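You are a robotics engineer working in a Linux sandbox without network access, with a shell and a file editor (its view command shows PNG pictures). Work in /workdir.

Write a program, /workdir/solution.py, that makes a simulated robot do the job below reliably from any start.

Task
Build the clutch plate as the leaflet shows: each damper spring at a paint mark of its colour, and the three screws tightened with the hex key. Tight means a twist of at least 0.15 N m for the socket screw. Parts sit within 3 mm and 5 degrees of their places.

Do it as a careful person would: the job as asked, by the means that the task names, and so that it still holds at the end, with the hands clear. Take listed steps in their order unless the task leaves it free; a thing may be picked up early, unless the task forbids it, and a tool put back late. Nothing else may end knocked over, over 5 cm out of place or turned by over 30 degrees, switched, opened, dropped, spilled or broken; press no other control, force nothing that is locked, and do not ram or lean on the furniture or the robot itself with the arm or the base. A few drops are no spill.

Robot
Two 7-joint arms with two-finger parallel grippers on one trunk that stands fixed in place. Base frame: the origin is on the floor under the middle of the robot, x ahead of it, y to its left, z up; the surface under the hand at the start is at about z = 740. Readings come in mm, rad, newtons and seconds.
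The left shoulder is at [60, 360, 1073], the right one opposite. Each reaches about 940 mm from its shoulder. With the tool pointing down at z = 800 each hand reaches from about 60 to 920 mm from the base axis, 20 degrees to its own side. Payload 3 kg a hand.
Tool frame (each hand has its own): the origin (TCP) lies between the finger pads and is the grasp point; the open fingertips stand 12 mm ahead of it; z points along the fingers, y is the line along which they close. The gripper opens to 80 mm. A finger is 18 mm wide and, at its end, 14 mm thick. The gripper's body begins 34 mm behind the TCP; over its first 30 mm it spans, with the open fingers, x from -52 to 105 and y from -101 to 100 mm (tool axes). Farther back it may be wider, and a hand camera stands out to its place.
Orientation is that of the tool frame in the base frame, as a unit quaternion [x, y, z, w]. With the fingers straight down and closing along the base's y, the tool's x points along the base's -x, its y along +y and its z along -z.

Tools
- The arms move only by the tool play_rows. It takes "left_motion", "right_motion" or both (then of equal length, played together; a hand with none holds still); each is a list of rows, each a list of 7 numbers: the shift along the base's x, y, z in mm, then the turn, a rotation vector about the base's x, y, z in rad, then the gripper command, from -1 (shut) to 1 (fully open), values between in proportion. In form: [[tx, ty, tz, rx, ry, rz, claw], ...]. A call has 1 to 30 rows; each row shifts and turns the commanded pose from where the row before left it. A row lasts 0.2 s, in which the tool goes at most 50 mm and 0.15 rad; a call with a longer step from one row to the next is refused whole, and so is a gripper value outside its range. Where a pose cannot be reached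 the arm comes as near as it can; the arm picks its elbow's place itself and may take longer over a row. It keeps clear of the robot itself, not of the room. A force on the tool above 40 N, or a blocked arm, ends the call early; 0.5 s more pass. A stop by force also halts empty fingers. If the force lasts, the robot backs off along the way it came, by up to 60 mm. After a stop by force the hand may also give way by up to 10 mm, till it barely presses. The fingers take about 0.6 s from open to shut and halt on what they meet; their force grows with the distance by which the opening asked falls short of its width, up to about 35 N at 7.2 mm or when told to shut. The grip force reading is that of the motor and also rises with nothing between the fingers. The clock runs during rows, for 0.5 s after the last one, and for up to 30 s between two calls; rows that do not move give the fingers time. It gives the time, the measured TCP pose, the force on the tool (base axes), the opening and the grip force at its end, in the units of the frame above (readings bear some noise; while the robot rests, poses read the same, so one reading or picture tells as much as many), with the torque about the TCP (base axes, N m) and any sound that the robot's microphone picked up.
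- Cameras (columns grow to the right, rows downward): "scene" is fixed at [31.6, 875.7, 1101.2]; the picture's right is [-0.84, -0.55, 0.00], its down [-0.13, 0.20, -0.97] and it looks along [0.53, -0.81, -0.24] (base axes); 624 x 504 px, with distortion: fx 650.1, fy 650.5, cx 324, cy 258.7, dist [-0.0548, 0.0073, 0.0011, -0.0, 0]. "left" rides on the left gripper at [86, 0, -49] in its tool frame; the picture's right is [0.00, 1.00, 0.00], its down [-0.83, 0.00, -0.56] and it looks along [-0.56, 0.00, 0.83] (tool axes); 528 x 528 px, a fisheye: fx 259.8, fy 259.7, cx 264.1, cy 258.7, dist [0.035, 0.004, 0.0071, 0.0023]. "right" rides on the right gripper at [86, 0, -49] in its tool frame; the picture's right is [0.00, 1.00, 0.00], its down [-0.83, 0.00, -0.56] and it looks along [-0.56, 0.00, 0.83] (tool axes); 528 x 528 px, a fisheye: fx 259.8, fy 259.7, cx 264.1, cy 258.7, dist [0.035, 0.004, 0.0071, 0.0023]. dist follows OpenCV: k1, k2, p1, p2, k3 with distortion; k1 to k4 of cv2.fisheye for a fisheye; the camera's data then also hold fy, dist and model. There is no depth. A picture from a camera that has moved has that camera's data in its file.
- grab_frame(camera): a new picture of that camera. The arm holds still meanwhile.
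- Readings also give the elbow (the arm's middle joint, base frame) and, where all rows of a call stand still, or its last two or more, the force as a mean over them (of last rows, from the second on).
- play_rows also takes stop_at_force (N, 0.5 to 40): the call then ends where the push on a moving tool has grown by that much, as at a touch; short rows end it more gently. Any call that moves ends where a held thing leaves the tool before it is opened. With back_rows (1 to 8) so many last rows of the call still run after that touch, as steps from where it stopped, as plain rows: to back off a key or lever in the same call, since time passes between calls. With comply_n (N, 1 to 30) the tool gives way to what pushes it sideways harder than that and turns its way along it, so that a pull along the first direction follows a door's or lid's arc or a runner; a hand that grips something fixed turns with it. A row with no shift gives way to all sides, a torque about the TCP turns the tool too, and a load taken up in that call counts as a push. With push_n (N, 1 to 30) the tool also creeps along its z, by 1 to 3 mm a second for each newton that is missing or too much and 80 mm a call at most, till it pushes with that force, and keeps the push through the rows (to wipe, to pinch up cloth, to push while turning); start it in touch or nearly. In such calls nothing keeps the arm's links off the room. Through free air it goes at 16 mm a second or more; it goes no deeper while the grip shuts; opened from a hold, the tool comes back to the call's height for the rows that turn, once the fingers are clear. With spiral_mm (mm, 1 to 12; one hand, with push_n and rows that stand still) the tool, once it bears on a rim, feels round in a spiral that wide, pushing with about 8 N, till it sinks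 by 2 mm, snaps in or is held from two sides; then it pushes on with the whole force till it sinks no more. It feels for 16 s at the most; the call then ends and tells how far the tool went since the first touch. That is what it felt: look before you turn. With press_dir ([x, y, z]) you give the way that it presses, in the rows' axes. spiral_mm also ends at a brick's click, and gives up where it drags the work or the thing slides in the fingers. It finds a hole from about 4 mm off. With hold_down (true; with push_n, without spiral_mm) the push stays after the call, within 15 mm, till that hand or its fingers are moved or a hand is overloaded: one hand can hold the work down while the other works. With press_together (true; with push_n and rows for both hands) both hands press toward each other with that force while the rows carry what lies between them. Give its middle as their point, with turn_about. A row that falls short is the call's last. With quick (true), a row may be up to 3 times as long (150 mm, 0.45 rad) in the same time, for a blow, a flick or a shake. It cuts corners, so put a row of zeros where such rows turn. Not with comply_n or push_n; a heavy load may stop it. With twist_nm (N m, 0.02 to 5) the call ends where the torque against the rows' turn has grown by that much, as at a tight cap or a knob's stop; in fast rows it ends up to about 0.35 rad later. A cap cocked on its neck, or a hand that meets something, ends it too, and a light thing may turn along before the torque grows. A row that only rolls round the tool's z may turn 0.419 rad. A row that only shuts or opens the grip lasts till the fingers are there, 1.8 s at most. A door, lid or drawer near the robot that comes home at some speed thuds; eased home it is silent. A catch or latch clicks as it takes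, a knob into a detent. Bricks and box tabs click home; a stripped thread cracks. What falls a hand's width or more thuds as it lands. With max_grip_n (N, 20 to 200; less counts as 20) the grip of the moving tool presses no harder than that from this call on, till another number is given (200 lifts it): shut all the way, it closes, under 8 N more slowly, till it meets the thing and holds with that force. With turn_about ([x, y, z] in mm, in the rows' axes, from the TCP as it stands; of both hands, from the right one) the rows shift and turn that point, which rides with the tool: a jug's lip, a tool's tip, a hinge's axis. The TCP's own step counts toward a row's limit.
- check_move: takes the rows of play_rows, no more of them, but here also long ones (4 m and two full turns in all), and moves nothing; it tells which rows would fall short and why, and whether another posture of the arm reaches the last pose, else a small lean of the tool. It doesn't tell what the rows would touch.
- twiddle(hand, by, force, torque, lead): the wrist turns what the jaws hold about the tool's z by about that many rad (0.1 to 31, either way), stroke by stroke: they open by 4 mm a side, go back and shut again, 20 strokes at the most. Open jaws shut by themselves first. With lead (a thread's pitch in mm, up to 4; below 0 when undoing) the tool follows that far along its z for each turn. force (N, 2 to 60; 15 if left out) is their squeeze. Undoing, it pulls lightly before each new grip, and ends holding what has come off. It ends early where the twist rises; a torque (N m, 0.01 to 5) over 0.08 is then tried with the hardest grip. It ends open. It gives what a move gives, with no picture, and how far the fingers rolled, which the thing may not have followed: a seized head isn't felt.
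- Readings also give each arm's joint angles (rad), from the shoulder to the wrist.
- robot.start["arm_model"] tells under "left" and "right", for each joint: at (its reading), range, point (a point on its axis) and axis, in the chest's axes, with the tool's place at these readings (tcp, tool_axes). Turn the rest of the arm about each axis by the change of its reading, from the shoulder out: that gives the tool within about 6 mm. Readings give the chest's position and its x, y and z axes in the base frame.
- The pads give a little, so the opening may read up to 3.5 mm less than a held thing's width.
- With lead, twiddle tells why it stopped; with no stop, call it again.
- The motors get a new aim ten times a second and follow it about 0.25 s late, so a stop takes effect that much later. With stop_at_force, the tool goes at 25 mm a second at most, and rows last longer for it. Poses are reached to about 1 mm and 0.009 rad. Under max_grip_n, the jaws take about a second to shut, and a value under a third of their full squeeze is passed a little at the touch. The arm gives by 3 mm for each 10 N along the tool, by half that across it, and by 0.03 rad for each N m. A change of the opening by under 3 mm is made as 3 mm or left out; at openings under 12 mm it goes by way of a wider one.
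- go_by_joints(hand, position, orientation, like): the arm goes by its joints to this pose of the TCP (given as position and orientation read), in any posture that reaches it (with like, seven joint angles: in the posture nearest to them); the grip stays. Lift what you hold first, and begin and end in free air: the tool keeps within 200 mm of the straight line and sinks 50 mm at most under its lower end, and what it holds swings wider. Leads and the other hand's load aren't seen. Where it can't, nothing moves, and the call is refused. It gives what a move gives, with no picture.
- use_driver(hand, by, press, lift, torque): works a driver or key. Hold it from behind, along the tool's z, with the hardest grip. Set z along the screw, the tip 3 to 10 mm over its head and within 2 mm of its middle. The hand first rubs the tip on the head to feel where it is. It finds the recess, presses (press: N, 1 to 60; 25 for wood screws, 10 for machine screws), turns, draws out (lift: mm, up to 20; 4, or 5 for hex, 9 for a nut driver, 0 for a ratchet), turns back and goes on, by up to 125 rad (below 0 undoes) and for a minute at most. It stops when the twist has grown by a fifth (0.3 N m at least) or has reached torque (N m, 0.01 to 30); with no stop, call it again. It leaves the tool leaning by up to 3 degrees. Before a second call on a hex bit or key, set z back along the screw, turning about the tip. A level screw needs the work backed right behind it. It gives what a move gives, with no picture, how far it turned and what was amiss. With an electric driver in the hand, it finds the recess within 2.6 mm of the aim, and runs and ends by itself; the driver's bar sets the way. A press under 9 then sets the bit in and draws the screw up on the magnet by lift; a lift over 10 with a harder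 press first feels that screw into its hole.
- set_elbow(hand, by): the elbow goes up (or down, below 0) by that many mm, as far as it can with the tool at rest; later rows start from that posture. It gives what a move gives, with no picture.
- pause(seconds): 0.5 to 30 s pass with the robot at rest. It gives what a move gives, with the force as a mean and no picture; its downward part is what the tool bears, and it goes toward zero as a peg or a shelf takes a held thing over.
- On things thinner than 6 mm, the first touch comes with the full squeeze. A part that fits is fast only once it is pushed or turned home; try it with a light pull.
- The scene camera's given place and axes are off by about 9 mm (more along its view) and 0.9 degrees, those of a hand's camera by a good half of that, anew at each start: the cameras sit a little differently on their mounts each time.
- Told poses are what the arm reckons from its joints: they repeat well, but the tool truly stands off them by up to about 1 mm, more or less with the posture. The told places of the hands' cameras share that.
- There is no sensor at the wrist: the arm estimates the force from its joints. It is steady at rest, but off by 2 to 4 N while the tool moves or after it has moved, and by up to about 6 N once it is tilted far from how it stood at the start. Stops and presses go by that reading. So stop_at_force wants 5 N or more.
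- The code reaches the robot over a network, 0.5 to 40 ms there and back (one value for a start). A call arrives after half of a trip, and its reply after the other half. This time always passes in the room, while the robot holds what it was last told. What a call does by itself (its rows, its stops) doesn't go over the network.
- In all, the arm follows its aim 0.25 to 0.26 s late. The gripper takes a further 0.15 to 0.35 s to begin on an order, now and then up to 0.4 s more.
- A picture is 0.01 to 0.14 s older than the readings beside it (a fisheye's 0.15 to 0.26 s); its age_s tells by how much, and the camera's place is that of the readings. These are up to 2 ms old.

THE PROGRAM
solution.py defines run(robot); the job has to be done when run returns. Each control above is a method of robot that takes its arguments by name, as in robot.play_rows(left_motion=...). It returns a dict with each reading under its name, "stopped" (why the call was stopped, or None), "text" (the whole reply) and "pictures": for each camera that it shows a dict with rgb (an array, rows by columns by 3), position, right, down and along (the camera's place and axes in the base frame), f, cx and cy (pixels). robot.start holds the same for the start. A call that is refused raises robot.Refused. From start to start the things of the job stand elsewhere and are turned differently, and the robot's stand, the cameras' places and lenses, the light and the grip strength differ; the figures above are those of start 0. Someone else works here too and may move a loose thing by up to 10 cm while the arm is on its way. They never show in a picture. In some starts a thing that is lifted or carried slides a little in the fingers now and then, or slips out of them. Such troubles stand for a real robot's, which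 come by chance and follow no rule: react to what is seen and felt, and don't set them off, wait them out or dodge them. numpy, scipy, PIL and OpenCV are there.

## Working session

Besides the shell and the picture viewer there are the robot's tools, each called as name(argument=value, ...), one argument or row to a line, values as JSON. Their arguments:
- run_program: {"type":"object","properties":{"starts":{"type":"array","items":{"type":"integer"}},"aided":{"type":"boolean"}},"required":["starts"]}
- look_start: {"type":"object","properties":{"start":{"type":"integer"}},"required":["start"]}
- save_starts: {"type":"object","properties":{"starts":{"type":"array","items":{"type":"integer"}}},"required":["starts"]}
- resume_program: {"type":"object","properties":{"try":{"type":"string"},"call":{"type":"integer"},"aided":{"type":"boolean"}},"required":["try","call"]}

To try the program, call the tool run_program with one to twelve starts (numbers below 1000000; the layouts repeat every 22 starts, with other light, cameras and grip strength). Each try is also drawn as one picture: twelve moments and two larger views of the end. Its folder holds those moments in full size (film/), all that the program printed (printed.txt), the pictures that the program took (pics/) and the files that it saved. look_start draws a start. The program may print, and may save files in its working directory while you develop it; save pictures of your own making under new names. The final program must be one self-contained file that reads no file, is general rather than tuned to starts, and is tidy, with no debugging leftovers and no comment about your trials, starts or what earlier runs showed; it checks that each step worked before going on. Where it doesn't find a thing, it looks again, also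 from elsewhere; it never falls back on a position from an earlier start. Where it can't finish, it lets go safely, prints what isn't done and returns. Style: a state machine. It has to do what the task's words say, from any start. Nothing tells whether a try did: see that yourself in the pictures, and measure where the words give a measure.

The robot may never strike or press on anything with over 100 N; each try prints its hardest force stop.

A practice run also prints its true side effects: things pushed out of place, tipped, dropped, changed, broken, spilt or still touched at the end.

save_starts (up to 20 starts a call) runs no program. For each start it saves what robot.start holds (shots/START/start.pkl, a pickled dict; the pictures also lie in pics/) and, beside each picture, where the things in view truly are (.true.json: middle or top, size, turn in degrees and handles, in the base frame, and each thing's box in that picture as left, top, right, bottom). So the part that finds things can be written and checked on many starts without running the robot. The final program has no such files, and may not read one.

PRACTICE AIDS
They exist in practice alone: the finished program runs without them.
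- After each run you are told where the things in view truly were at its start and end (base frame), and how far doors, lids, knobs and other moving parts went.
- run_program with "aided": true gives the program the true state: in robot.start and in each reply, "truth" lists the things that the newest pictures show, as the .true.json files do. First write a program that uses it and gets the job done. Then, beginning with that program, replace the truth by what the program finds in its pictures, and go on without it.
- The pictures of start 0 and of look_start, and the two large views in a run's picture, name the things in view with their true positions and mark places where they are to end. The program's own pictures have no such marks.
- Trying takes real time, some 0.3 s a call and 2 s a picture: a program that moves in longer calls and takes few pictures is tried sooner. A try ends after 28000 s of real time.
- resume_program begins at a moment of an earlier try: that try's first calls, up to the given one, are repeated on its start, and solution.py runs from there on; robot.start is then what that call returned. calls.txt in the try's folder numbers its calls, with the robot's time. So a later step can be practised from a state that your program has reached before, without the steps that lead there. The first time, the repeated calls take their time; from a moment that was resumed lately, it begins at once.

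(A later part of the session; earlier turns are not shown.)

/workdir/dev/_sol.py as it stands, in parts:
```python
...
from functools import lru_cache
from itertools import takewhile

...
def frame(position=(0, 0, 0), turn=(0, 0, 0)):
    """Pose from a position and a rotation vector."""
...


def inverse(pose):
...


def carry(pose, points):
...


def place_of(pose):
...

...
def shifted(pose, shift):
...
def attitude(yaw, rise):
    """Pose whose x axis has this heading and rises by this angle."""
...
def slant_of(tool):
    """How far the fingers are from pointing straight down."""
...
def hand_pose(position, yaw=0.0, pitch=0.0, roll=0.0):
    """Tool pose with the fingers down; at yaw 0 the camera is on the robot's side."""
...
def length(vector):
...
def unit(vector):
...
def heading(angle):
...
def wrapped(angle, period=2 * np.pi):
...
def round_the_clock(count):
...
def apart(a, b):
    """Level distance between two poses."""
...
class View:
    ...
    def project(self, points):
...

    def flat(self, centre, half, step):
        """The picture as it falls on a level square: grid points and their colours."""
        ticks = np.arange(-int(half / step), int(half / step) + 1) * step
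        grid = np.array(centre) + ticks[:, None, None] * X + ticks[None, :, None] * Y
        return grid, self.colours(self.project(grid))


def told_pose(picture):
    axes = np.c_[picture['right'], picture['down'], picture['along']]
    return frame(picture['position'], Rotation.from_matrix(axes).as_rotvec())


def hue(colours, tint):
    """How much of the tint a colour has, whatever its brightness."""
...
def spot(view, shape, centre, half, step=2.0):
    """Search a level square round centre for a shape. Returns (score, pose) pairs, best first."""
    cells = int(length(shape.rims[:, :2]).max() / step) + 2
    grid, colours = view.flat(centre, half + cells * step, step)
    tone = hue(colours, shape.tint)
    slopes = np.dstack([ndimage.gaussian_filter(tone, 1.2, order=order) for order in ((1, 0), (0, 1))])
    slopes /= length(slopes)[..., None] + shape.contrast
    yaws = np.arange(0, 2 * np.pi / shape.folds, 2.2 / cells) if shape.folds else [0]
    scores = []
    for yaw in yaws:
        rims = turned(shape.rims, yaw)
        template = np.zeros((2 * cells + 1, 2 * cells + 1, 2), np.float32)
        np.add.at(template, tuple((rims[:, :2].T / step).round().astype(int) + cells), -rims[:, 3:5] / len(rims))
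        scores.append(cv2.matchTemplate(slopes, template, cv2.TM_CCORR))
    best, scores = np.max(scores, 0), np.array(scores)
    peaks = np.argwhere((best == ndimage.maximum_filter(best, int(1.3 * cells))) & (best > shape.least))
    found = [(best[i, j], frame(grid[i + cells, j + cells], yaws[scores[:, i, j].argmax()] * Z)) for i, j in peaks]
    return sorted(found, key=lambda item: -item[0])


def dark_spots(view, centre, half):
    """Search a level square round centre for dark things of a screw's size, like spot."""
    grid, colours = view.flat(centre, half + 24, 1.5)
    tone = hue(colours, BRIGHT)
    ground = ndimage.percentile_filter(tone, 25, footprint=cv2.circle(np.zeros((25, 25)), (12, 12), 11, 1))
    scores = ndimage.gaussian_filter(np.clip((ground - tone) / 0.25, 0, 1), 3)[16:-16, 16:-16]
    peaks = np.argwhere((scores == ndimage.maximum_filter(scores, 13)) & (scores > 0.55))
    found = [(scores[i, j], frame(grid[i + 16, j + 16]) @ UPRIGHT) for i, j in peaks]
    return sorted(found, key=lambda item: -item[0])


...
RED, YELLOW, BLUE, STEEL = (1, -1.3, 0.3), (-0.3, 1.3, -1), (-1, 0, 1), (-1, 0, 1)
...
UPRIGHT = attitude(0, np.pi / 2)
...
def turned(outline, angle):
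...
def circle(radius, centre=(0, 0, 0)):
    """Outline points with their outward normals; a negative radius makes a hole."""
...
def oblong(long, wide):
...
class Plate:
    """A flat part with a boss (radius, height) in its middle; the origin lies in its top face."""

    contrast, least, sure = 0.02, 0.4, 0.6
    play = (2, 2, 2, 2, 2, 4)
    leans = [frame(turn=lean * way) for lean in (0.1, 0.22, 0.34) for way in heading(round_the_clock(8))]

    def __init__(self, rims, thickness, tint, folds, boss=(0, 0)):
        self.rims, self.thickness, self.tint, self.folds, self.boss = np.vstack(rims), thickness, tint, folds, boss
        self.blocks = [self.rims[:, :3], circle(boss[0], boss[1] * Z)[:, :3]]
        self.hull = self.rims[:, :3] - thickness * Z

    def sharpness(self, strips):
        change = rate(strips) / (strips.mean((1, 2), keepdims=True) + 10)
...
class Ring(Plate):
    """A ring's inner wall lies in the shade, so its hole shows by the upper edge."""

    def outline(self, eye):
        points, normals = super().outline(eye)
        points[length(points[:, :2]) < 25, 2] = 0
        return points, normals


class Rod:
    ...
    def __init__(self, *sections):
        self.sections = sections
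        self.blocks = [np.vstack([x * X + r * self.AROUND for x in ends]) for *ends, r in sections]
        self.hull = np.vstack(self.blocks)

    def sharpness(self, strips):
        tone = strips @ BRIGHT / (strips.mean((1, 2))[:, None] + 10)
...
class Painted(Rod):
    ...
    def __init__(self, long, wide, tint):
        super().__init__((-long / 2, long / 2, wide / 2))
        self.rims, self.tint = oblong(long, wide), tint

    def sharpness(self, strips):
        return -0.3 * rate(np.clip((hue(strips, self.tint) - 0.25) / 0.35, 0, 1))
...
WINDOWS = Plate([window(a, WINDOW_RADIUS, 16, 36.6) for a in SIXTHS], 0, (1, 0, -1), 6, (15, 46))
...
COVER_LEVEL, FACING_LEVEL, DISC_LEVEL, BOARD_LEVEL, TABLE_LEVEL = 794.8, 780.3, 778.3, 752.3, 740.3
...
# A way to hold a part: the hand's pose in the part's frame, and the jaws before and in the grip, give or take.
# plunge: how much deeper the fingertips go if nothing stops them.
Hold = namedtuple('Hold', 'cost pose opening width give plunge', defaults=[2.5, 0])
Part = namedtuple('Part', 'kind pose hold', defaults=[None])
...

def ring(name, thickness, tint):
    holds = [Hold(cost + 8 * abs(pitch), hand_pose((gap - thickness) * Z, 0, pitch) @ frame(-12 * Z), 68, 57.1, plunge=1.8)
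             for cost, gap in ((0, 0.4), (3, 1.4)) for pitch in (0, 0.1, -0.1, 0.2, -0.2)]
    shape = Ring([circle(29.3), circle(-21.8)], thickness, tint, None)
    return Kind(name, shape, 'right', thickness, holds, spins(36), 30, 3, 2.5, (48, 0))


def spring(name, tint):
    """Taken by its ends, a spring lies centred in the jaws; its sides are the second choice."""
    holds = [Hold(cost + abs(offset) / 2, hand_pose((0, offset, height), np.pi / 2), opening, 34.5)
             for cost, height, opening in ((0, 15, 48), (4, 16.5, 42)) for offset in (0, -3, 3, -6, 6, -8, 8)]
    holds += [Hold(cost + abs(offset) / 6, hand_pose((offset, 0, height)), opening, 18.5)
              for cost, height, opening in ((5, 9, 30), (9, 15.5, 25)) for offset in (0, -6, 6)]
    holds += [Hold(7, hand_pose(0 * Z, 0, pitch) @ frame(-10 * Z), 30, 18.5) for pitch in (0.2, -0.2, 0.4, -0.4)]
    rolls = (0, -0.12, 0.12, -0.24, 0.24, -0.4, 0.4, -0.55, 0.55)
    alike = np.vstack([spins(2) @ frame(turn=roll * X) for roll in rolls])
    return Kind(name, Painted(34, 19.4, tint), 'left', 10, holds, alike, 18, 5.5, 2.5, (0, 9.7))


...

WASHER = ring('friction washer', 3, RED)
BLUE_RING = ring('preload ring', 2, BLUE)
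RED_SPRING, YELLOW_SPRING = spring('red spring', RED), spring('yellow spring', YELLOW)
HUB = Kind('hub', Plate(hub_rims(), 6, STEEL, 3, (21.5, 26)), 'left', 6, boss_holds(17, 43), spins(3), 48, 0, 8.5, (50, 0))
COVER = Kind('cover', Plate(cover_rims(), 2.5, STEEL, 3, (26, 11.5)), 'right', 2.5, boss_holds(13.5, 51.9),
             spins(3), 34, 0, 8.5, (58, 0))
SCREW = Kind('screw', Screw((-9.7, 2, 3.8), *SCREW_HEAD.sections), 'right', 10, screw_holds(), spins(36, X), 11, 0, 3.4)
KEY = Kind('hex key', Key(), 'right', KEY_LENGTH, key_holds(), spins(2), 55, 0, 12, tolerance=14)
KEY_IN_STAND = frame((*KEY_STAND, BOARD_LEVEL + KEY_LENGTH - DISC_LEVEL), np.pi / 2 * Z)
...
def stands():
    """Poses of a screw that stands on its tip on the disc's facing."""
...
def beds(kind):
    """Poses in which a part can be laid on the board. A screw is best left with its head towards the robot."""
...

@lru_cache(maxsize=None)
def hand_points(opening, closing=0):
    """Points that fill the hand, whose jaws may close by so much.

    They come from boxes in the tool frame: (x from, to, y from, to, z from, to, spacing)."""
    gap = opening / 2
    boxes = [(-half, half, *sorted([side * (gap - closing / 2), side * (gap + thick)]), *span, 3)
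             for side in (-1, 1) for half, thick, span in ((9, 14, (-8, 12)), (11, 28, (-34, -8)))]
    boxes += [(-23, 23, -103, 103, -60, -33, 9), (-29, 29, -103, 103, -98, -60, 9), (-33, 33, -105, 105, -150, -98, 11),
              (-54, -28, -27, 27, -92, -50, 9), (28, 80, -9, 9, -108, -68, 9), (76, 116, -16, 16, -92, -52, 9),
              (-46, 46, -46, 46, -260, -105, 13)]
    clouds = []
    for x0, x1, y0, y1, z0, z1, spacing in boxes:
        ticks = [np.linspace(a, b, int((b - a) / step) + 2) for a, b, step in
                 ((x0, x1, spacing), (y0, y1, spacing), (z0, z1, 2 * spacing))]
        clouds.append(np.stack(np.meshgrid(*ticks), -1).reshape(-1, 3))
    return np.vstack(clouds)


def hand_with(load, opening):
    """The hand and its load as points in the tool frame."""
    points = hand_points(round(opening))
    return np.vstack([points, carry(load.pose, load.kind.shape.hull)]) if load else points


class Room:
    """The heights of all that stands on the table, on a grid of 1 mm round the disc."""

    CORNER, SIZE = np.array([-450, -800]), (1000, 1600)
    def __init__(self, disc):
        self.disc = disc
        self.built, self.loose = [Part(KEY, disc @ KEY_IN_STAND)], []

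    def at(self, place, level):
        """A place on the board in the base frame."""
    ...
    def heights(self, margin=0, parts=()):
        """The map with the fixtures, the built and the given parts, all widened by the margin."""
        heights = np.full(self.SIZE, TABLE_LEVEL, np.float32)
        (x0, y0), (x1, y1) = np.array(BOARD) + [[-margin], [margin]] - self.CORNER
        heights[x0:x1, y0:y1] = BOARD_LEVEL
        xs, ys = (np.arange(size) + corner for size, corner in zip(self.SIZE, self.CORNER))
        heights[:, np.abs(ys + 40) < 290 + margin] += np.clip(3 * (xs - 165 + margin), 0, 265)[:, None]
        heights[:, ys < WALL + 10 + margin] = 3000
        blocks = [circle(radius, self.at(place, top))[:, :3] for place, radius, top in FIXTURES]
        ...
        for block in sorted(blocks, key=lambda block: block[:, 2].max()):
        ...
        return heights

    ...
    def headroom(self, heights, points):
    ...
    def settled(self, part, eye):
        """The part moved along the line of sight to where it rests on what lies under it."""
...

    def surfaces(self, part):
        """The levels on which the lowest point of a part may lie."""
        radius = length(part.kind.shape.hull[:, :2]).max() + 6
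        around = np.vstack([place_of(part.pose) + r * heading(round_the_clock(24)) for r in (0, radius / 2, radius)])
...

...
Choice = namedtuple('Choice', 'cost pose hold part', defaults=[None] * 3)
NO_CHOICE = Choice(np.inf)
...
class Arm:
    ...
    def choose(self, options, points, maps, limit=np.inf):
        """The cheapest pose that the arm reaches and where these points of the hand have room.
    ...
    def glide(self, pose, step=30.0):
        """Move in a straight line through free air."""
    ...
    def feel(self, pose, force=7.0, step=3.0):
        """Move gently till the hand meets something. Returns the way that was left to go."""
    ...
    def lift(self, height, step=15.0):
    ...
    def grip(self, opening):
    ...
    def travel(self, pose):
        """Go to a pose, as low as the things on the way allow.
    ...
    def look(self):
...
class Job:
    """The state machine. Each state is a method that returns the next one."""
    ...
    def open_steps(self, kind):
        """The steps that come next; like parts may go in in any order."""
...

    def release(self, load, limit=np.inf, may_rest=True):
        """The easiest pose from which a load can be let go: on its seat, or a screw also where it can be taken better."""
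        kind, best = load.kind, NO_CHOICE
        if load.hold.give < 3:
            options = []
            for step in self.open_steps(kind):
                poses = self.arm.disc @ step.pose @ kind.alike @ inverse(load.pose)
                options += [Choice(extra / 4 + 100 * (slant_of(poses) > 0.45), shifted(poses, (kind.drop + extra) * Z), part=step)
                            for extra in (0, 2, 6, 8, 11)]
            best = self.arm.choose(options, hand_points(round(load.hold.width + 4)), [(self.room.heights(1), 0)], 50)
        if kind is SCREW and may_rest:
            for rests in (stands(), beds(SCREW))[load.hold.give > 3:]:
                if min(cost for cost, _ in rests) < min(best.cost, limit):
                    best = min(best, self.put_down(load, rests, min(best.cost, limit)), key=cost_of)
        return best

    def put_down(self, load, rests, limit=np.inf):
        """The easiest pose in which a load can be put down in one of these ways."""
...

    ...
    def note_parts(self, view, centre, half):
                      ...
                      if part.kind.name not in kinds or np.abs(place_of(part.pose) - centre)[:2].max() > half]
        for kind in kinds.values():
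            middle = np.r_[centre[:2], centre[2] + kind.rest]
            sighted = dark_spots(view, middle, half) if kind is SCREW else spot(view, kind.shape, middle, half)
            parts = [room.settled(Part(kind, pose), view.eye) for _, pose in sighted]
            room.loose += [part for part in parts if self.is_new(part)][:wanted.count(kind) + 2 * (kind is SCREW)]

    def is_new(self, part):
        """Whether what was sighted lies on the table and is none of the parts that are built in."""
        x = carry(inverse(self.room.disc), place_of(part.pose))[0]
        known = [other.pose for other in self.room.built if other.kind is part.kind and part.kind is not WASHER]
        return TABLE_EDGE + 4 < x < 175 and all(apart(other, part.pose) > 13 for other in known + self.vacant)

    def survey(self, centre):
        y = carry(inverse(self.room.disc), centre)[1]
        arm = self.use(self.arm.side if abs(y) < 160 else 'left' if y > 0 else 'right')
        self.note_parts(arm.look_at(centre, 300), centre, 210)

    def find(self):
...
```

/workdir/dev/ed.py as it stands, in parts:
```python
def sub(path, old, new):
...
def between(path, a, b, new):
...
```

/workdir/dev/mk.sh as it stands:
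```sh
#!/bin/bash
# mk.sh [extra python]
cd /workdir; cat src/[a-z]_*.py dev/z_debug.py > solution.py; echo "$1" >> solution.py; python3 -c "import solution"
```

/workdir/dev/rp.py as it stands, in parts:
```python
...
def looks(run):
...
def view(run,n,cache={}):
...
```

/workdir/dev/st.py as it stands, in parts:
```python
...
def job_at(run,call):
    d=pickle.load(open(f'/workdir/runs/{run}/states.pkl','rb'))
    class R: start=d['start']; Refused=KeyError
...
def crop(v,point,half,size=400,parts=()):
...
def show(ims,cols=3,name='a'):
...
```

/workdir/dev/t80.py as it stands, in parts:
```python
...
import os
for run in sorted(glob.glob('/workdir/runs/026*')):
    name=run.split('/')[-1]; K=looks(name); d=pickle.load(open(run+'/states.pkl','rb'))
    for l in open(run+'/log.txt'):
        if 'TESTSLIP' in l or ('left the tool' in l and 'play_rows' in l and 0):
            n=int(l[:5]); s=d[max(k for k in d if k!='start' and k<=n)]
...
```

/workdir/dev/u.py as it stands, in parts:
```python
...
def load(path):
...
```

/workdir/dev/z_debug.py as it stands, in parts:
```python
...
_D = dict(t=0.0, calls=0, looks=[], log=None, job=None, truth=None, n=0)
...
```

```bash
cd /workdir; python3 - <<'E'
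import json,glob,numpy as np
seen={}
for f in sorted(glob.glob('shots/*/pics/*.true.json')):
    s=int(f.split('/')[1]); T=json.load(open(f)); T=T if isinstance(T,list) else T.get('things',T)
    for t in T:
        if 'leaflet' in t['name'] or 'disc' in t['name']: seen.setdefault(s%22,{})[t['name'].split()[-1]]=t
for k in sorted(seen):
    d=seen[k]
    if len(d)==2: print(k,np.array(d['leaflet']['centre'])-np.array(d['disc']['centre'])*[1,1,0],{a:b for a,b in d['leaflet'].items() if a not in('name','centre','box')})
E
```

```text
0 [289. -55. 873.] {'size': [420.0, 193.0, 265.0], 'yaw': -94.0, 'tilt': 0, 'foot_top_z': [740.0, 1005.0]}
1 [298. -14. 873.] {'size': [420.0, 193.0, 265.0], 'yaw': -86.0, 'tilt': 0, 'foot_top_z': [740.0, 1005.0]}
5 [292.  30. 873.] {'size': [420.0, 193.0, 265.0], 'yaw': -94.0, 'tilt': 0, 'foot_top_z': [740.0, 1005.0]}
8 [300. -19. 873.] {'size': [420.0, 193.0, 265.0], 'yaw': -87.0, 'tilt': 0, 'foot_top_z': [740.0, 1005.0]}
9 [287.   9. 873.] {'size': [420.0, 193.0, 265.0], 'yaw': -91.0, 'tilt': 0, 'foot_top_z': [740.0, 1005.0]}
15 [287. -50. 873.] {'size': [420.0, 193.0, 265.0], 'yaw': -95.0, 'tilt': 0, 'foot_top_z': [740.0, 1005.0]}
16 [ 267. -112.  873.] {'size': [420.0, 193.0, 265.0], 'yaw': -91.0, 'tilt': 0, 'foot_top_z': [740.0, 1005.0]}
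```

```bash
cd /workdir; cp -r src dev/src_v8; cat > dev/t82.py <<'E'
from st import *
ims=[]
for run,ks in (('207',(316,319,322,329)),('204',(384,388,393,402))):
    r='026_start'+run
    for k in ks:
        v=view(r,k); T=[t for t in v.truth if 'spring' in t['name'] and 786<t['centre'][2]<796]
        if T: t=T[0]; print(run,k,t['centre']-place_of(v.disc),t['yaw'],t['tilt'],t['size'])
        ims.append(gam(crop(v,t['centre'],55,380),0.7))
show(ims,4)
E
OMP_NUM_THREADS=1 python3 dev/t82.py
```

```text
207 316 [45.03 25.17 12.7 ] 120.0 51 [36.0, 20.0, 20.0]
207 319 [45.03 25.17 12.7 ] 120.0 51 [36.0, 20.0, 20.0]
207 322 [45.03 25.17 12.7 ] 120.0 51 [36.0, 20.0, 20.0]
207 329 [45.03 25.17 11.7 ] 120.0 49 [36.0, 20.0, 20.0]
204 384 [  3.16 -52.12  11.7 ] -2.0 70 [36.0, 20.0, 20.0]
204 388 [  3.16 -52.12  11.7 ] -2.0 70 [36.0, 20.0, 20.0]
204 393 [  3.16 -52.12  11.7 ] -2.0 70 [36.0, 20.0, 20.0]
204 402 [  1.16 -52.12  11.7 ] 0.0 69 [36.0, 20.0, 20.0]
```

View /workdir/v/a.png

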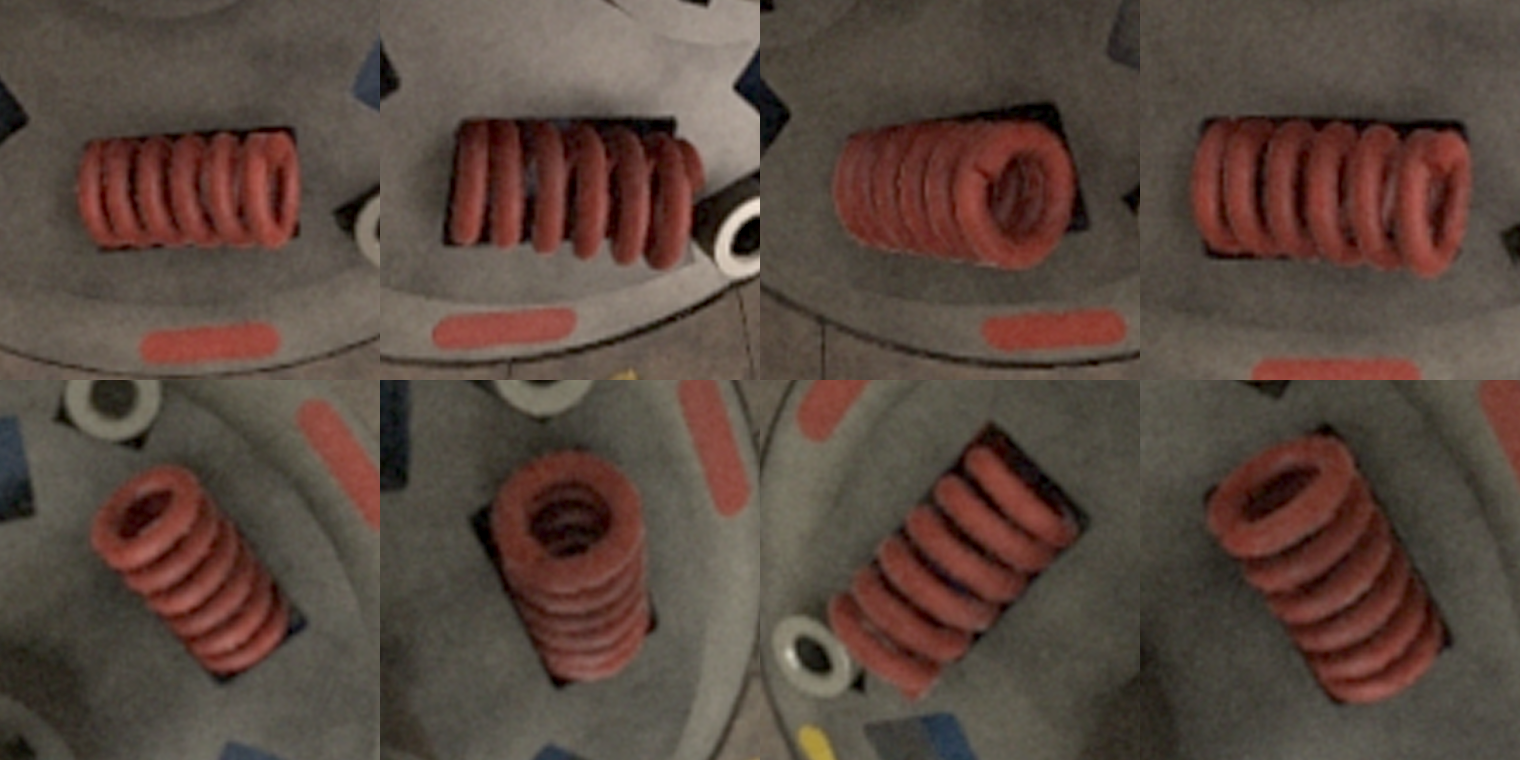

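```bash
cd /workdir; cat > dev/hook_exp.txt <<'E'
def _tr(a, c):
    a.look(); T=[t for t in _D['truth'] if 'spring' in t['name'] and length((t['centre']-c)[:2])<40]; print('  ->',[((t['centre']-place_of(a.disc)).round(1).tolist(),t['yaw'],t['tilt']) for t in T], 'w', a.width)
def HOOK(job, state):
    a = job.arm; c = place_of(a.disc) + C0; d = heading(np.radians(YAW)); out = unit(C0 * np.array([1, 1, 0]))
    job.room.loose = [Part(RED_SPRING, frame(c) @ attitude(np.radians(YAW), RISE))]
    for mode in MODES:
        yaw = min((wrapped(np.radians(YAW) + s) for s in (np.pi / 2, -np.pi / 2)), key=abs)
        if mode == 'ends':
            p = hand_pose(np.r_[c[:2], 800.5], yaw); a.grip(50); a.travel(shifted(p, 25 * Z)); print(mode, a.feel(shifted(p, -2 * Z))); a.lift(0.5); a.grip(0); _tr(a, c); a.lift(25); _tr(a, c)
            a.glide(shifted(p, 4 * Z)); a.grip(46); a.lift(25); _tr(a, c)
        else:
            way, level, force = {'high': d, 'low': -d, 'out': out}[mode[0]], mode[1], mode[2]
            a.grip(0); yaw = min((wrapped(np.radians(YAW) + s) for s in (0, np.pi)), key=abs)
            p = hand_pose(np.r_[c[:2], level + 12], yaw); a.travel(shifted(p, -32 * way + 20 * Z)); a.feel(shifted(p, -32 * way))
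            print(mode, a.feel(shifted(p, mode[3] * way), force, 3), _D['reply'][a.side + '_ft_force']); a.glide(shifted(a.goal, -2 * way)); a.lift(25); _tr(a, c)
    return None
Job.clear_hands = lambda j: None
E
dev/mk.sh "$(cat dev/hook_exp.txt)
RESUME=('026_start207',310); C0=np.array([45.0,25.2,12.7]); YAW=-60; RISE=0.68; MODES=[('high',797,12,10)]"; python3 - <<'E'
import sys; sys.path.insert(0,'/workdir/dev')
from st import *
for r,k in (('207',322),('204',393)):
    L=pickle.load(open(f'/workdir/runs/026_start{r}/looks.pkl','rb'))
    x=[x for x in L if x[0]=='fit' and x[2][-1]==k][-1]; print(x[4][:3,0],x[4][:3,3])
E
```

```text
[-0.5   0.79  0.36] [541.8  -55.05 790.71]
[ 0.89 -0.03  0.45] [ 698.95 -132.12  789.68]
```

```bash
cd /workdir; dev/mk.sh "$(cat dev/hook_exp.txt)
RESUME=('026_start207',310); C0=np.array([45.0,25.2,12.7]); YAW=120; RISE=0.37; MODES=['ends']"
```

```text
(no output)
```

resume_program(
  try="026_start207",
  call=310,
  aided=true,
)

```text
start 207: the program ran to its end; ended at 387 s after 17 calls; force stops 0; side effects: none; picture: runs/027_start207/film.png
truly, at the start (base frame, mm): splined hub middle [577.0, 271.0, 768.0], turned -170.0 degrees; damper cover middle [584.0, -434.0, 759.0], turned -91.0 degrees; friction washer middle [423.0, -270.0, 761.0], turned -90.0 degrees; friction washer middle [423.0, -420.0, 761.0], turned -90.0 degrees; blue preload ring middle [423.0, -345.0, 761.0], turned -90.0 degrees; red damper spring middle [433.0, 255.0, 762.0], turned -90.0 degrees; yellow damper spring middle [401.0, 307.0, 762.0], turned 156.0 degrees; red damper spring middle [433.0, 187.0, 762.0], turned -90.0 degrees; yellow damper spring middle [344.0, 200.0, 762.0], turned -129.0 degrees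; red damper spring middle [496.0, 120.0, 762.0], turned 80.0 degrees; yellow damper spring middle [371.0, 119.0, 762.0], turned -90.0 degrees; socket screw middle [303.0, -282.0, 746.0], turned -148.0 degrees; socket screw middle [355.0, -308.0, 763.0], turned -90.0 degrees; socket screw middle [298.0, -336.0, 746.0], turned 23.0 degrees; long hex key middle [353.0, -430.0, 810.0], turned -90.0 degrees; lined clutch disc middle [497.0, -80.0, 788.0], turned -90.0 degrees
truly, at the end (base frame, mm): splined hub middle [497.0, -80.0, 797.0], turned 30.0 degrees; damper cover middle [584.0, -434.0, 759.0], turned -91.0 degrees; friction washer middle [423.0, -420.0, 761.0], turned -90.0 degrees; blue preload ring middle [423.0, -345.0, 761.0], turned -90.0 degrees; red damper spring middle [433.0, 255.0, 762.0], turned -90.0 degrees; yellow damper spring middle [401.0, 307.0, 762.0], turned 156.0 degrees; red damper spring middle [541.0, -54.0, 791.0], turned 120.0 degrees; yellow damper spring middle [344.0, 200.0, 762.0], turned -129.0 degrees; red damper spring middle [576.0, 136.0, 762.0], turned -60.0 degrees; yellow damper spring middle [371.0, 119.0, 762.0], turned -90.0 degrees; socket screw middle [303.0, -282.0, 746.0], turned -148.0 degrees; socket screw middle [355.0, -308.0, 763.0], turned -90.0 degrees; socket screw middle [298.0, -336.0, 746.0], turned 23.0 degrees; lined clutch disc middle [497.0, -80.0, 788.0], turned -90.0 degrees; clutch job board middle [485.0, -80.0, 761.0], turned -90.0 degrees; clutch plate leaflet middle [784.0, -71.0, 873.0], turned -91.0 degrees
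ends 6.210327959032235
  -> [([45.0, 26.2, 12.7], 120.0, 51)] w 36.5
  -> [([44.0, 26.2, 36.7], 120.0, 51)] w 36.1
  -> [([44.0, 26.2, 12.7], 120.0, 51)] w 46.0
t=387 real=60 []
```

```bash
cd /workdir; cat dev/ed.py; grep -n "\.flat(\|spot(\|leans\|beds(\|\.give" src/*.py | cut -c1-190
```

```text
def sub(path, old, new):
    path='/workdir/src/'+path.removesuffix('.py')+'.py'
    s=open(path).read(); assert s.count(old)==1,(path,old[:50],s.count(old)); open(path,'w').write(s.replace(old,new))
def between(path, a, b, new):
    path='/workdir/src/'+path.removesuffix('.py')+'.py'
    s=open(path).read(); assert s.count(a)==1,(path,a,s.count(a)); i=s.index(a); j=s.index(b,i+1) if b else len(s); open(path,'w').write(s[:i]+new+s[j:])
src/b_vision.py:102:def spot(view, shape, centre, half, step=2.0):
src/b_vision.py:105:    grid, colours = view.flat(centre, half + cells * step, step)
src/b_vision.py:124:    grid, colours = view.flat(centre, half + 24, 1.5)
src/b_vision.py:178:        rough = spot(view, WINDOWS, place_of(disc), 40)
src/c_shapes.py:56:    leans = [frame(turn=lean * way) for lean in (0.1, 0.22, 0.34) for way in heading(round_the_clock(8))]
src/c_shapes.py:161:    leans = [attitude(0, rise) for rise in (0.35, -0.35)]
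src/c_shapes.py:183:    leans = [frame(turn=0.06 * ring * np.roll(way, 1)) for ring in range(1, 6) for way in heading(round_the_clock(6 * ring))]
src/d_parts.py:107:def beds(kind):
src/h_job.py:22:        turns = [frame(turn=rotation_of(part.pose)) @ lean for lean in (frame(), *shape.leans)]
src/h_job.py:59:            rough = max((fit([view], shape, start @ lean, shape.play, (6, 3)) for lean in shape.leans), key=lambda item: item[1])
src/h_job.py:110:            found = [item for view in views for item in spot(view, WINDOWS, (600, 0, DISC_LEVEL), 260, 3)]
src/h_job.py:185:        if load.hold.give < 3:
src/h_job.py:193:            for rests in (stands(), beds(SCREW))[load.hold.give > 3:]:
src/h_job.py:227:            sighted = dark_spots(view, middle, half) if kind is SCREW else spot(view, kind.shape, middle, half)
src/h_job.py:338:        if abs(arm.width - hold.width) > hold.give:
src/h_job.py:352:        if abs(arm.width - hold.width) > hold.give:
src/h_job.py:358:        elif kind is SCREW and hold.give < 3:
src/h_job.py:625:        elif (pose := self.put_down(arm.load, beds(load.kind)).pose) is not None:
src/h_job.py:652:        job.give_up()
```

```bash
cd /workdir; python3 - <<'E'
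import sys; sys.path.insert(0,'dev')
from ed import *
between('b_vision','    def flat(self, centre, half, step):','\n\ndef told_pose','''    def flat(self, plane, half, step):
        """The picture as it falls on a square in a plane: grid points in that plane's frame, and their colours."""
        ticks = np.arange(-int(half / step), int(half / step) + 1) * step
        grid = ticks[:, None, None] * X + ticks[None, :, None] * Y
        return grid, self.colours(self.project(carry(plane, grid)))
''')
between('b_vision','def spot(view, shape','def dark_spots','''@lru_cache(maxsize=None)
def templates(shape, step):
    """The shape's turns, and for each a picture of its outline's inward normals."""
    cells = int(shape.radius / step) + 2
    yaws = np.arange(0, 2 * np.pi / shape.folds, 2.2 / cells) if shape.folds else [0]
    pictures = np.zeros((len(yaws), 2 * cells + 1, 2 * cells + 1, 2), np.float32)
    for yaw, picture in zip(yaws, pictures):
        rims = turned(shape.rims, yaw)
        np.add.at(picture, tuple((rims[:, :2].T / step).round().astype(int) + cells), -rims[:, 3:5] / len(rims))
    return yaws, pictures


def spot(view, shape, plane, half, step=2.0):
    """Search a square round a plane's origin for a shape. Returns (score, pose) pairs, best first."""
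    yaws, pictures = templates(shape, step)
    cells = pictures.shape[1] // 2
    grid, colours = view.flat(plane, half + cells * step, step)
    tone = hue(colours, shape.tint)
    slopes = np.dstack([ndimage.gaussian_filter(tone, 1.2, order=order) for order in ((1, 0), (0, 1))])
    slopes /= length(slopes)[..., None] + shape.contrast
    scores = np.array([cv2.matchTemplate(slopes, picture, cv2.TM_CCORR) for picture in pictures])
    best = scores.max(0)
    peaks = np.argwhere((best == ndimage.maximum_filter(best, int(1.3 * cells))) & (best > shape.least))
    found = [(best[i, j], plane @ frame(grid[i + cells, j + cells], yaws[scores[:, i, j].argmax()] * Z)) for i, j in peaks]
    return sorted(found, key=lambda item: -item[0])


''')
sub('b_vision','view.flat(centre, half + 24, 1.5)','view.flat(frame(centre), half + 24, 1.5)')
sub('b_vision','frame(grid[i + 16, j + 16]) @ UPRIGHT','frame(centre + grid[i + 16, j + 16]) @ UPRIGHT')
sub('b_vision','spot(view, WINDOWS, place_of(disc), 40)','spot(view, WINDOWS, frame(place_of(disc)), 40)')
sub('h_job','spot(view, WINDOWS, (600, 0, DISC_LEVEL), 260, 3)','spot(view, WINDOWS, frame((600, 0, DISC_LEVEL)), 260, 3)')
sub('h_job','spot(view, kind.shape, middle, half)','spot(view, kind.shape, frame(middle), half)')
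sub('c_shapes','''        self.hull = self.rims[:, :3] - thickness * Z
''','''        self.hull = self.rims[:, :3] - thickness * Z
        self.radius = length(self.rims[:, :2]).max()
''')
sub('c_shapes','''        self.rims, self.tint = oblong(long, wide), tint
''','''        self.rims, self.tint = oblong(long, wide), tint
        self.radius = length(self.rims[:, :2]).max()
''')
sub('e_room','''    def surfaces(self, part):''','''    def rests(self, shape, centre, half):
        """How a flat part would lie at each place of a square grid: as low as what is under it allows."""
        leans = np.arange(0.08, np.arctan(40 / shape.radius), 0.08)
        turns = np.array([frame(), *[frame(turn=lean * way) for lean in leans for way in heading(round_the_clock(12))]])
        heights, hulls = self.heights(), shape.hull @ turns[:, :3, :3].transpose(0, 2, 1)
        ticks = np.linspace(-half, half, int(7 * half / shape.radius) + 1)
        for x, y in product(centre[0] + ticks, centre[1] + ticks):
            levels = -self.headroom(heights, hulls + (x, y, 0))
            yield frame((x, y, levels.min())) @ turns[levels.argmin()]

    def surfaces(self, part):''')
sub('a_head','from itertools import takewhile','from itertools import product, takewhile')
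E
cat > dev/t83.py <<'E'
from st import *
from multiprocessing import Pool
KN={k.name:k for k in (HUB,COVER,WASHER,BLUE_RING)}
cases=[]
for run in sorted(glob.glob('/workdir/runs/026*')):
    name=run.split('/')[-1]; d=pickle.load(open(run+'/states.pkl','rb'))
    for l in open(run+'/log.txt'):
        if 'TESTSLIP' in l:
            n=int(l[:5]); s=d[max(k for k in d if k!='start' and k<=n)]; kind=s['arms'][s['side']][5][0][0]
            if kind in KN: cases.append((name,n,kind,np.array([float(x) for x in l.split('[')[1].split(']')[0].split()])))
def f(c):
    name,n,kind,P=c; K=looks(name); k=min(k for k in K if k>n); j=job_at(name,k); v=view(name,k); kind=KN[kind]; j.room.disc=v.disc
    T=[t for t in v.truth if t['name'].split()[-1]==kind.name.split()[-1]]; t=min(T,key=lambda t:length((t['centre']-P)[:2]))
    t0=time.time(); kind.shape.least=0.2
    found=sorted((it for pl in j.room.rests(kind.shape,P,120) for it in spot(v,kind.shape,pl,kind.shape.radius/5)),key=lambda i:-i[0]); keep=[]
    for s,p in found:
        if all(apart(p,q)>kind.shape.radius*0.8 for _,q in keep): keep.append((s,p))
    return f"{name[9:]} {n} {kind.name[-6:]} {(t['centre']-place_of(v.disc)).round()} t{t['tilt']} {time.time()-t0:.0f}s | "+' '.join(f"{s:.2f} {(place_of(p)-t['centre']).round()} t{np.degrees(np.arccos(min(1,p[2,2]))):.0f};" for s,p in keep[:3])
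with Pool(8) as p:
    for r in p.map(f,cases): print(r.replace('. ',' ').replace('  ',' '))
E
nproc; OMP_NUM_THREADS=1 python3 dev/t83.py
```

```text
2
198 43 washer [ -33 -117  4.] t0 7s | 0.76 [-1 -1 1.] t0; 0.26 [33 55 -1.] t0;
198 143 hub [ 57 171  8.] t15 28s | 0.71 [-2 -3 -8.] t14; 0.21 [ -87 -105  25.] t18; 0.20 [-49 -45 -0.] t18;
198 185 hub [21 68 42.] t19 31s | 0.43 [-1 -4 -9.] t18; 0.21 [ 21 -117  -8.] t18; 0.20 [ -72 -111  -9.] t18;
199 44 washer [ -7 -48  3.] t3 8s | 0.80 [-0 1 0.] t0; 0.27 [-45 78  5.] t9; 0.26 [56 74 7.] t14;
199 111 hub [ 78 184 11.] t17 29s | 0.67 [ -2  1 -17.] t14; 0.22 [ 64 -52 36.] t28; 0.21 [-88 -52 -4.] t14;
199 532 washer [ 10 -72 13.] t18 9s | 0.41 [ 0 -4 1.] t18; 0.22 [-20 47 23.] t41; 0.21 [ 6 92 21.] t50;
199 599 d ring [ 4 -13 32.] t49 8s | 0.65 [-1 -0 5.] t50; 0.41 [ -6 -37 -8.] t28; 0.39 [ 36 -12 -6.] t23;
199 840 cover [ 70 -163  -0.] t14 27s | 0.75 [-2 0 -4.] t14; 0.54 [-70 162 18.] t0; 0.23 [-120 207  29.] t18;
200 43 washer [-16 -81  4.] t4 8s | 0.71 [-0 -0 1.] t0;
200 152 hub [ 55 280 -10.] t0 30s | 0.80 [ 1  0 -10.] t0;
200 402 washer [ 1 -4 31.] t41 8s | 0.28 [-3 -3 11.] t46; 0.22 [-12 -46 -12.] t0; 0.20 [ 8 -26  4.] t41;
201 45 washer [ -48 -148  -8.] t36 8s | 0.73 [-0 -0 4.] t37; 0.24 [45 84 13.] t0;
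201 159 hub [106 296 -10.] t0 27s | 0.78 [ 1 -1 -10.] t0;
201 194 hub [38 48 41.] t18 27s | 0.40 [-2 -1 -8.] t23; 0.24 [-105 -58  -9.] t18; 0.21 [ -26 -112  -6.] t18;
204 44 washer [ -58 -163 -17.] t15 8s | 0.73 [-0 -1 3.] t18; 0.26 [ 56 100 20.] t0;
204 109 hub [ 56 162 10.] t16 27s | 0.68 [-1 -3 -9.] t14; 0.23 [ -64 -141  9.] t9; 0.22 [-33 -60 -1.] t0;
204 178 hub [ 53 148 13.] t19 29s | 0.72 [-2 -3 -9.] t18;
204 809 washer [ -42 -283 -17.] t14 6s | 0.73 [-1 1 4.] t14;
204 876 d ring [ -46 -217 -18.] t14 8s | 0.93 [-1 -1 4.] t14; 0.30 [ 85 -110  -6.] t0;
204 949 cover [ 85 -313 -19.] t0 25s | 0.81 [-1 -1 -4.] t0;
204 979 cover [ 6 2 38.] t18 27s | 0.49 [ -3 -5 -20.] t0; 0.23 [ 5 66 -7.] t18; 0.23 [-79 15 -10.] t18;
206 45 washer [1 5 3.] t4 6s | 0.75 [ 1 -1 0.] t0; 0.28 [44 24 8.] t14; 0.26 [ -1 -67  0.] t0;
206 113 hub [30 62 41.] t18 26s | 0.42 [-2 -4 -5.] t18; 0.21 [-46 -82 -23.] t5;
207 43 washer [-0 -0 1.] t0 8s | 0.77 [1 0 2.] t0; 0.24 [ -1 -62  5.] t5; 0.22 [46 27 8.] t14;
207 92 hub [ 85 253 -10.] t0 24s | 0.79 [ 0  0 -10.] t0; 0.20 [-33 -59  9.] t14;
207 125 hub [50 99 24.] t11 26s | 0.55 [ -1 -2 -11.] t9; 0.24 [ 13 -75 10.] t18; 0.23 [ -45 -121  -8.] t5;
207 919 washer [ 10 -70 14.] t19 7s | 0.44 [-2 5 4.] t5; 0.21 [-37 78 25.] t37;
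207 952 washer [ 1 -5 32.] t37 6s | 0.55 [-3 -0 7.] t41; 0.22 [37 37 -7.] t23;
207 1064 d ring [ -2 -54 11.] t4 6s | 0.92 [-0 0 6.] t9; 0.42 [43 79 14.] t28; 0.37 [ -1 105 14.] t28;
207 1365 cover [ 91 -317 -19.] t0 24s | 0.82 [ 1 1 -4.] t0;
209 44 washer [ -50 -151  -3.] t19 7s | 0.48 [ 1 -0 -5.] t37; 0.25 [48 87 13.] t14;
209 73 washer [ -40 -120  4.] t0 7s | 0.76 [-1 -0 1.] t0; 0.24 [36 58 -1.] t0; 0.20 [47 12 1.] t0;
209 138 hub [ 77 149 11.] t17 27s | 0.69 [ 0 -3 -13.] t18; 0.25 [ -55 -146  9.] t0;
211 44 washer [ -44 -151  -8.] t35 7s | 0.72 [-2 1 4.] t37; 0.27 [41 87 11.] t0;
211 121 hub [ 62 210 -10.] t0 26s | 0.79 [ 1 -0 -10.] t0;
211 759 washer [ -2 -45 24.] t28 8s | 0.45 [-1 6 10.] t50; 0.23 [-51 72 -9.] t5;
211 825 d ring [ -60 -250 -17.] t16 6s | 0.93 [-0 0 3.] t18; 0.31 [77 15 -7.] t0; 0.28 [ 75 -34 -7.] t0;
211 854 d ring [ 0 -58 13.] t6 6s | 0.92 [-1 0 4.] t5; 0.38 [38 77 17.] t32; 0.33 [15 43 23.] t50;
211 1000 cover [ 61 -207  -4.] t11 27s | 0.83 [-1 2 -3.] t9; 0.21 [-53 64  5.] t18;
212 44 washer [0 1 1.] t0 6s | 0.79 [ 0 -0 2.] t0; 0.25 [ -2 -61  5.] t5; 0.24 [45 27 9.] t14;
212 92 hub [ 54 160 11.] t17 26s | 0.72 [ -1 -5 -10.] t18; 0.22 [-90 -54 -3.] t0; 0.20 [ -34 -127  30.] t23;
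212 137 hub [13 53 46.] t23 14s | 0.40 [ -1 -4 -12.] t23; 0.22 [ -45 -115 -12.] t18; 0.21 [-84 -69 -13.] t18;
214 44 washer [-0 -4 3.] t3 7s | 0.76 [-1 1 0.] t0; 0.25 [53 34 0.] t0; 0.25 [ -1 -53  7.] t14;
214 114 hub [ 86 160  8.] t15 24s | 0.74 [-2 -2 -9.] t14;
214 445 washer [ -6 -202 -23.] t4 7s | 0.77 [-1 0 0.] t0;
214 511 d ring [ -0 -74 11.] t15 6s | 0.92 [-0 -0 2.] t18; 0.37 [44 46 11.] t23; 0.36 [38 96 16.] t23;
214 656 cover [ 39 -93 17.] t11 24s | 0.71 [-1 0 -4.] t14; 0.44 [-39 92  2.] t0;
218 44 washer [-11 -57  1.] t0 3s | 0.72 [ 0 -0 2.] t0; 0.27 [-43 84 10.] t14; 0.27 [60 84 8.] t14;
218 134 hub [ 60 215 -10.] t0 21s | 0.78 [ -1 -2 -10.] t0; 0.27 [-24 -97 23.] t14;
218 954 d ring [ -2 -53 11.] t4 2s | 0.89 [-1 -1 6.] t9; 0.37 [-44 25 12.] t28; 0.34 [-16 48 24.] t50;
218 1217 cover [ 55 -173  -0.] t14 19s | 0.76 [ 1 0 -5.] t14; 0.22 [-73 66 11.] t9; 0.22 [ 41 126 20.] t5;
```

```bash
cd /workdir; python3 - <<'E'
import sys; sys.path.insert(0,'dev')
from ed import *
between('e_room','    def rests(self','    def surfaces','''    def rests(self, shape, centre, half):
        """The poses in which a flat part may lie in a square: at each place about as low as what is under it allows."""
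        leans = np.arange(0.08, np.arctan(40 / shape.radius), 0.08)
        turns = np.array([frame(), *[frame(turn=lean * way) for lean in leans for way in heading(round_the_clock(12))]])
        heights, hulls = self.heights(), shape.hull @ turns[:, :3, :3].transpose(0, 2, 1)
        ticks = np.linspace(-half, half, int(7 * half / shape.radius) + 1)
        for x, y in product(centre[0] + ticks, centre[1] + ticks):
            levels = -self.headroom(heights, hulls + (x, y, 0))
            for index in np.flatnonzero(levels <= levels.min() + 30 * (1 - turns[levels.argmin(), 2, 2])):
                yield frame((x, y, levels[index])) @ turns[index]

''')
E
sed -i "s/if kind in KN: cases/if kind in KN and (name[9:],n) in (('200',402),('199',532),('199',599),('207',919),('211',759),('207',952),('209',44),('201',194),('212',137),('207',1064)): cases/; s/Pool(8)/Pool(2)/" dev/t83.py; OMP_NUM_THREADS=1 python3 dev/t83.py
```

```text
199 532 washer [ 10 -72 13.] t18 7s | 0.58 [-3 2 6.] t0; 0.23 [-15 43 31.] t50; 0.22 [-63 109  6.] t32;
199 599 d ring [ 4 -13 32.] t49 7s | 0.74 [-1 -0 6.] t46; 0.45 [ 35 -13 -5.] t28; 0.42 [ -8 -37 -6.] t28;
200 402 washer [ 1 -4 31.] t41 10s | 0.43 [-3 -4 18.] t14; 0.27 [14 36 11.] t50; 0.27 [-11 -41  0.] t37;
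201 194 hub [38 48 41.] t18 16s | 0.40 [-2 -1 -8.] t23; 0.24 [-106 -58  -7.] t18; 0.21 [-17 -98 -1.] t23;
207 919 washer [ 10 -70 14.] t19 6s | 0.46 [-2 2 4.] t5; 0.23 [-8 33 25.] t46; 0.22 [-33 87 24.] t50;
207 952 washer [ 1 -5 32.] t37 7s | 0.59 [-2 0 12.] t28; 0.27 [-28 26  8.] t50; 0.23 [35 36 -6.] t28;
207 1064 d ring [ -2 -54 11.] t4 11s | 0.92 [-0 0 6.] t9; 0.42 [43 79 14.] t28; 0.39 [ -1 105 15.] t32;
209 44 washer [ -50 -151  -3.] t19 6s | 0.72 [-1 1 4.] t14; 0.25 [48 87 13.] t14;
211 759 washer [ -2 -45 24.] t28 8s | 0.48 [-3 3 13.] t50; 0.28 [14 42 27.] t32; 0.23 [-51 72 -9.] t5;
212 137 hub [13 53 46.] t23 13s | 0.40 [ -1 -4 -12.] t23; 0.24 [ -41 -117 -10.] t18; 0.21 [-84 -69 -13.] t18;
```

```bash
cd /workdir; python3 - <<'E'
import sys; sys.path.insert(0,'dev')
from ed import *
sub('e_room','np.arctan(40 / shape.radius)','np.arctan(46 / shape.radius)')
sub('e_room','shape.hull @ turns[:, :3, :3]','shape.underside @ turns[:, :3, :3]')
sub('c_shapes','''        self.radius = length(self.rims[:, :2]).max()

    def sharpness(self, strips):
        change''','''        self.radius = length(self.rims[:, :2]).max()
        self.underside = np.vstack([self.hull, circle(boss[0] or self.radius, -thickness * Z)[:, :3]])

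    def sharpness(self, strips):
        change''')
sub('c_shapes','contrast, least, sure = 0.02, 0.4, 0.6','contrast, least, sure = 0.02, 0.34, 0.6')
sub('c_shapes','''    """A ring's inner wall lies in the shade, so its hole shows by the upper edge."""

    def outline(self, eye):
''','''    """One of the flat rings; least is the score that a sighting of it needs."""

    leans = [frame(turn=lean * way) for lean in (0.15, 0.35, 0.6) for way in heading(round_the_clock(8))]

    def __init__(self, thickness, tint, least):
        super().__init__([circle(29.3), circle(-21.8)], thickness, tint, None)
        self.least = least

    def outline(self, eye):
        """The inner wall lies in the shade, so the hole shows by its upper edge."""
''')
sub('d_parts','def ring(name, thickness, tint):\n','def ring(name, shape):\n    thickness = shape.thickness\n')
sub('d_parts','''    shape = Ring([circle(29.3), circle(-21.8)], thickness, tint, None)
''','')
sub('d_parts',"ring('friction washer', 3, RED)","ring('friction washer', Ring(3, RED, 0.34))")
sub('d_parts',"ring('preload ring', 2, BLUE)","ring('preload ring', Ring(2, BLUE, 0.5))")
sub('d_parts','''    holds += [Hold(7, hand_pose(0 * Z, 0, pitch) @ frame(-10 * Z), 30, 18.5) for pitch in (0.2, -0.2, 0.4, -0.4)]
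''','''    holds += [Hold(7, hand_pose(0 * Z, 0, pitch) @ frame(-10 * Z), 30, 18.5) for pitch in (0.2, -0.2)]
    holds += [Hold(height - 10, frame(turn=tilt * Y) @ hand_pose((0, 0, height), np.pi / 2), 48, 36, 4)
              for height in (11, 13, 14.5) for tilt in (0.15, -0.15, 0.3, -0.3, 0.45, -0.45)]
''')
sub('d_parts','''"""Taken by its ends, a spring lies centred in the jaws; its sides are the second choice."""''','''"""Taken by its ends, a spring lies centred in the jaws. Its sides come next, and last its corners, if it is jammed."""''')
sub('d_parts','''# plunge: how much deeper the fingertips go if nothing stops them.
''','''# plunge: how much deeper the fingertips go if nothing stops them. A hold that gives over 3 only serves to move the part.
''')
between('h_job','    def release(self, load','    def put_down','''    def release(self, load, limit=np.inf, may_rest=True):
        """The easiest pose from which a load can be let go: on its seat, or else where it can be taken better."""
        kind, best, rough = load.kind, NO_CHOICE, load.hold.give > 3
        if not rough:
            options = []
            for step in self.open_steps(kind):
                poses = self.arm.disc @ step.pose @ kind.alike @ inverse(load.pose)
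                options += [Choice(extra / 4 + 100 * (slant_of(poses) > 0.45), shifted(poses, (kind.drop + extra) * Z), part=step)
                            for extra in (0, 2, 6, 8, 11)]
            best = self.arm.choose(options, hand_points(round(load.hold.width + 4)), [(self.room.heights(1), 0)], 50)
        if rough or (kind is SCREW and may_rest):
            for rests in (stands(), beds(kind))[rough:]:
                if min(cost for cost, _ in rests) < min(best.cost, limit):
                    best = min(best, self.put_down(load, rests, min(best.cost, limit)), key=cost_of)
        return best

''')
between('h_job','        for kind in kinds.values():\n            middle','    def is_new','''        for kind in kinds.values():
            parts = []
            for part in self.sight(view, kind, centre, half):
                if self.is_new(part) and all(apart(part.pose, other.pose) > kind.shape.radius for other in parts):
                    parts.append(part)
            room.loose += parts[:wanted.count(kind) + 2 * (kind is SCREW)]

    def sight(self, view, kind, centre, half):
        """What looks like a part of this kind, the clearest first. After a setback a flat part may lean on anything."""
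        room, shape, middle = self.room, kind.shape, centre + kind.rest * Z
        if self.setbacks and kind is self.todo[0].kind and isinstance(shape, Plate):
            found = [item for plane in room.rests(shape, centre, half) for item in spot(view, shape, plane, shape.radius / 5)]
            return [Part(kind, pose) for _, pose in sorted(found, key=lambda item: -item[0])]
        found = dark_spots(view, middle, half) if kind is SCREW else spot(view, shape, frame(middle), half)
        return [room.settled(Part(kind, pose), view.eye) for _, pose in found]

''')
sub('c_shapes','''        self.hull = np.vstack(self.blocks)
''','''        self.hull = np.vstack(self.blocks)
        self.radius = max(radius for *_, radius in sections)
''')
sub('c_shapes','''        self.rims, self.tint = oblong(long, wide), tint
        self.radius = length(self.rims[:, :2]).max()
''','''        self.rims, self.tint = oblong(long, wide), tint
''')
sub('b_vision','cells = int(shape.radius / step) + 2','cells = int(length(shape.rims[:, :2]).max() / step) + 2')
sub('h_job','radius = length(part.kind.shape.hull[:, :2]).max() + 6' ,'') if 0 else None
# leaflet foot
sub('e_room','''        self.built, self.loose = [Part(KEY, disc @ KEY_IN_STAND)], []
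''','''        self.built, self.loose = [Part(KEY, disc @ KEY_IN_STAND)], []
        self.foot = 165  # the leaflet leans back from somewhere behind this line
''')
sub('e_room','np.clip(3 * (xs - 165 + margin), 0, 265)','np.clip(2.4 * (xs - self.foot + margin), 0, 265)')
E
grep -n "175" src/*.py; python3 - <<'E'
import sys; sys.path.insert(0,'/workdir/dev')
from st import *
r='026_start211'; K=looks(r); ims=[]
for k in [k for k in K if k>275][:4]:
    v=view(r,k); print(k,place_of(v.tool)); ims.append(np.clip(v.lens['rgb'],0,255).astype(np.uint8))
print([t for t in v.truth if 'leaflet' in t['name']], place_of(v.disc))
sc=np.array(__import__('PIL.Image').Image.open(sorted(glob.glob('/workdir/runs/026_start211/pics/000_scene.png'))[0]).convert('RGB'))[:,48:576]
show([gam(i,0.7) for i in ims[:2]]+[np.pad(sc,((0,24),(0,0),(0,0)))],3)
E
```

```text
src/h_job.py:245:        return TABLE_EDGE + 4 < x < 175 and all(apart(other, part.pose) > 13 for other in known + self.vacant)
283 [ 506.1  -24.1 1028.4]
287 [554.7  -9.9 905.8]
292 [527.7 -23.3 855.9]
295 [559.3 100.4 905.7]
[{'name': 'clutch plate leaflet', 'centre': [751.0, 3.0, 873.0], 'size': [420.0, 193.0, 265.0], 'yaw': -83.0, 'tilt': 0, 'foot_top_z': [740.0, 1005.0]}] [447.31 -79.64 778.3 ]
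```

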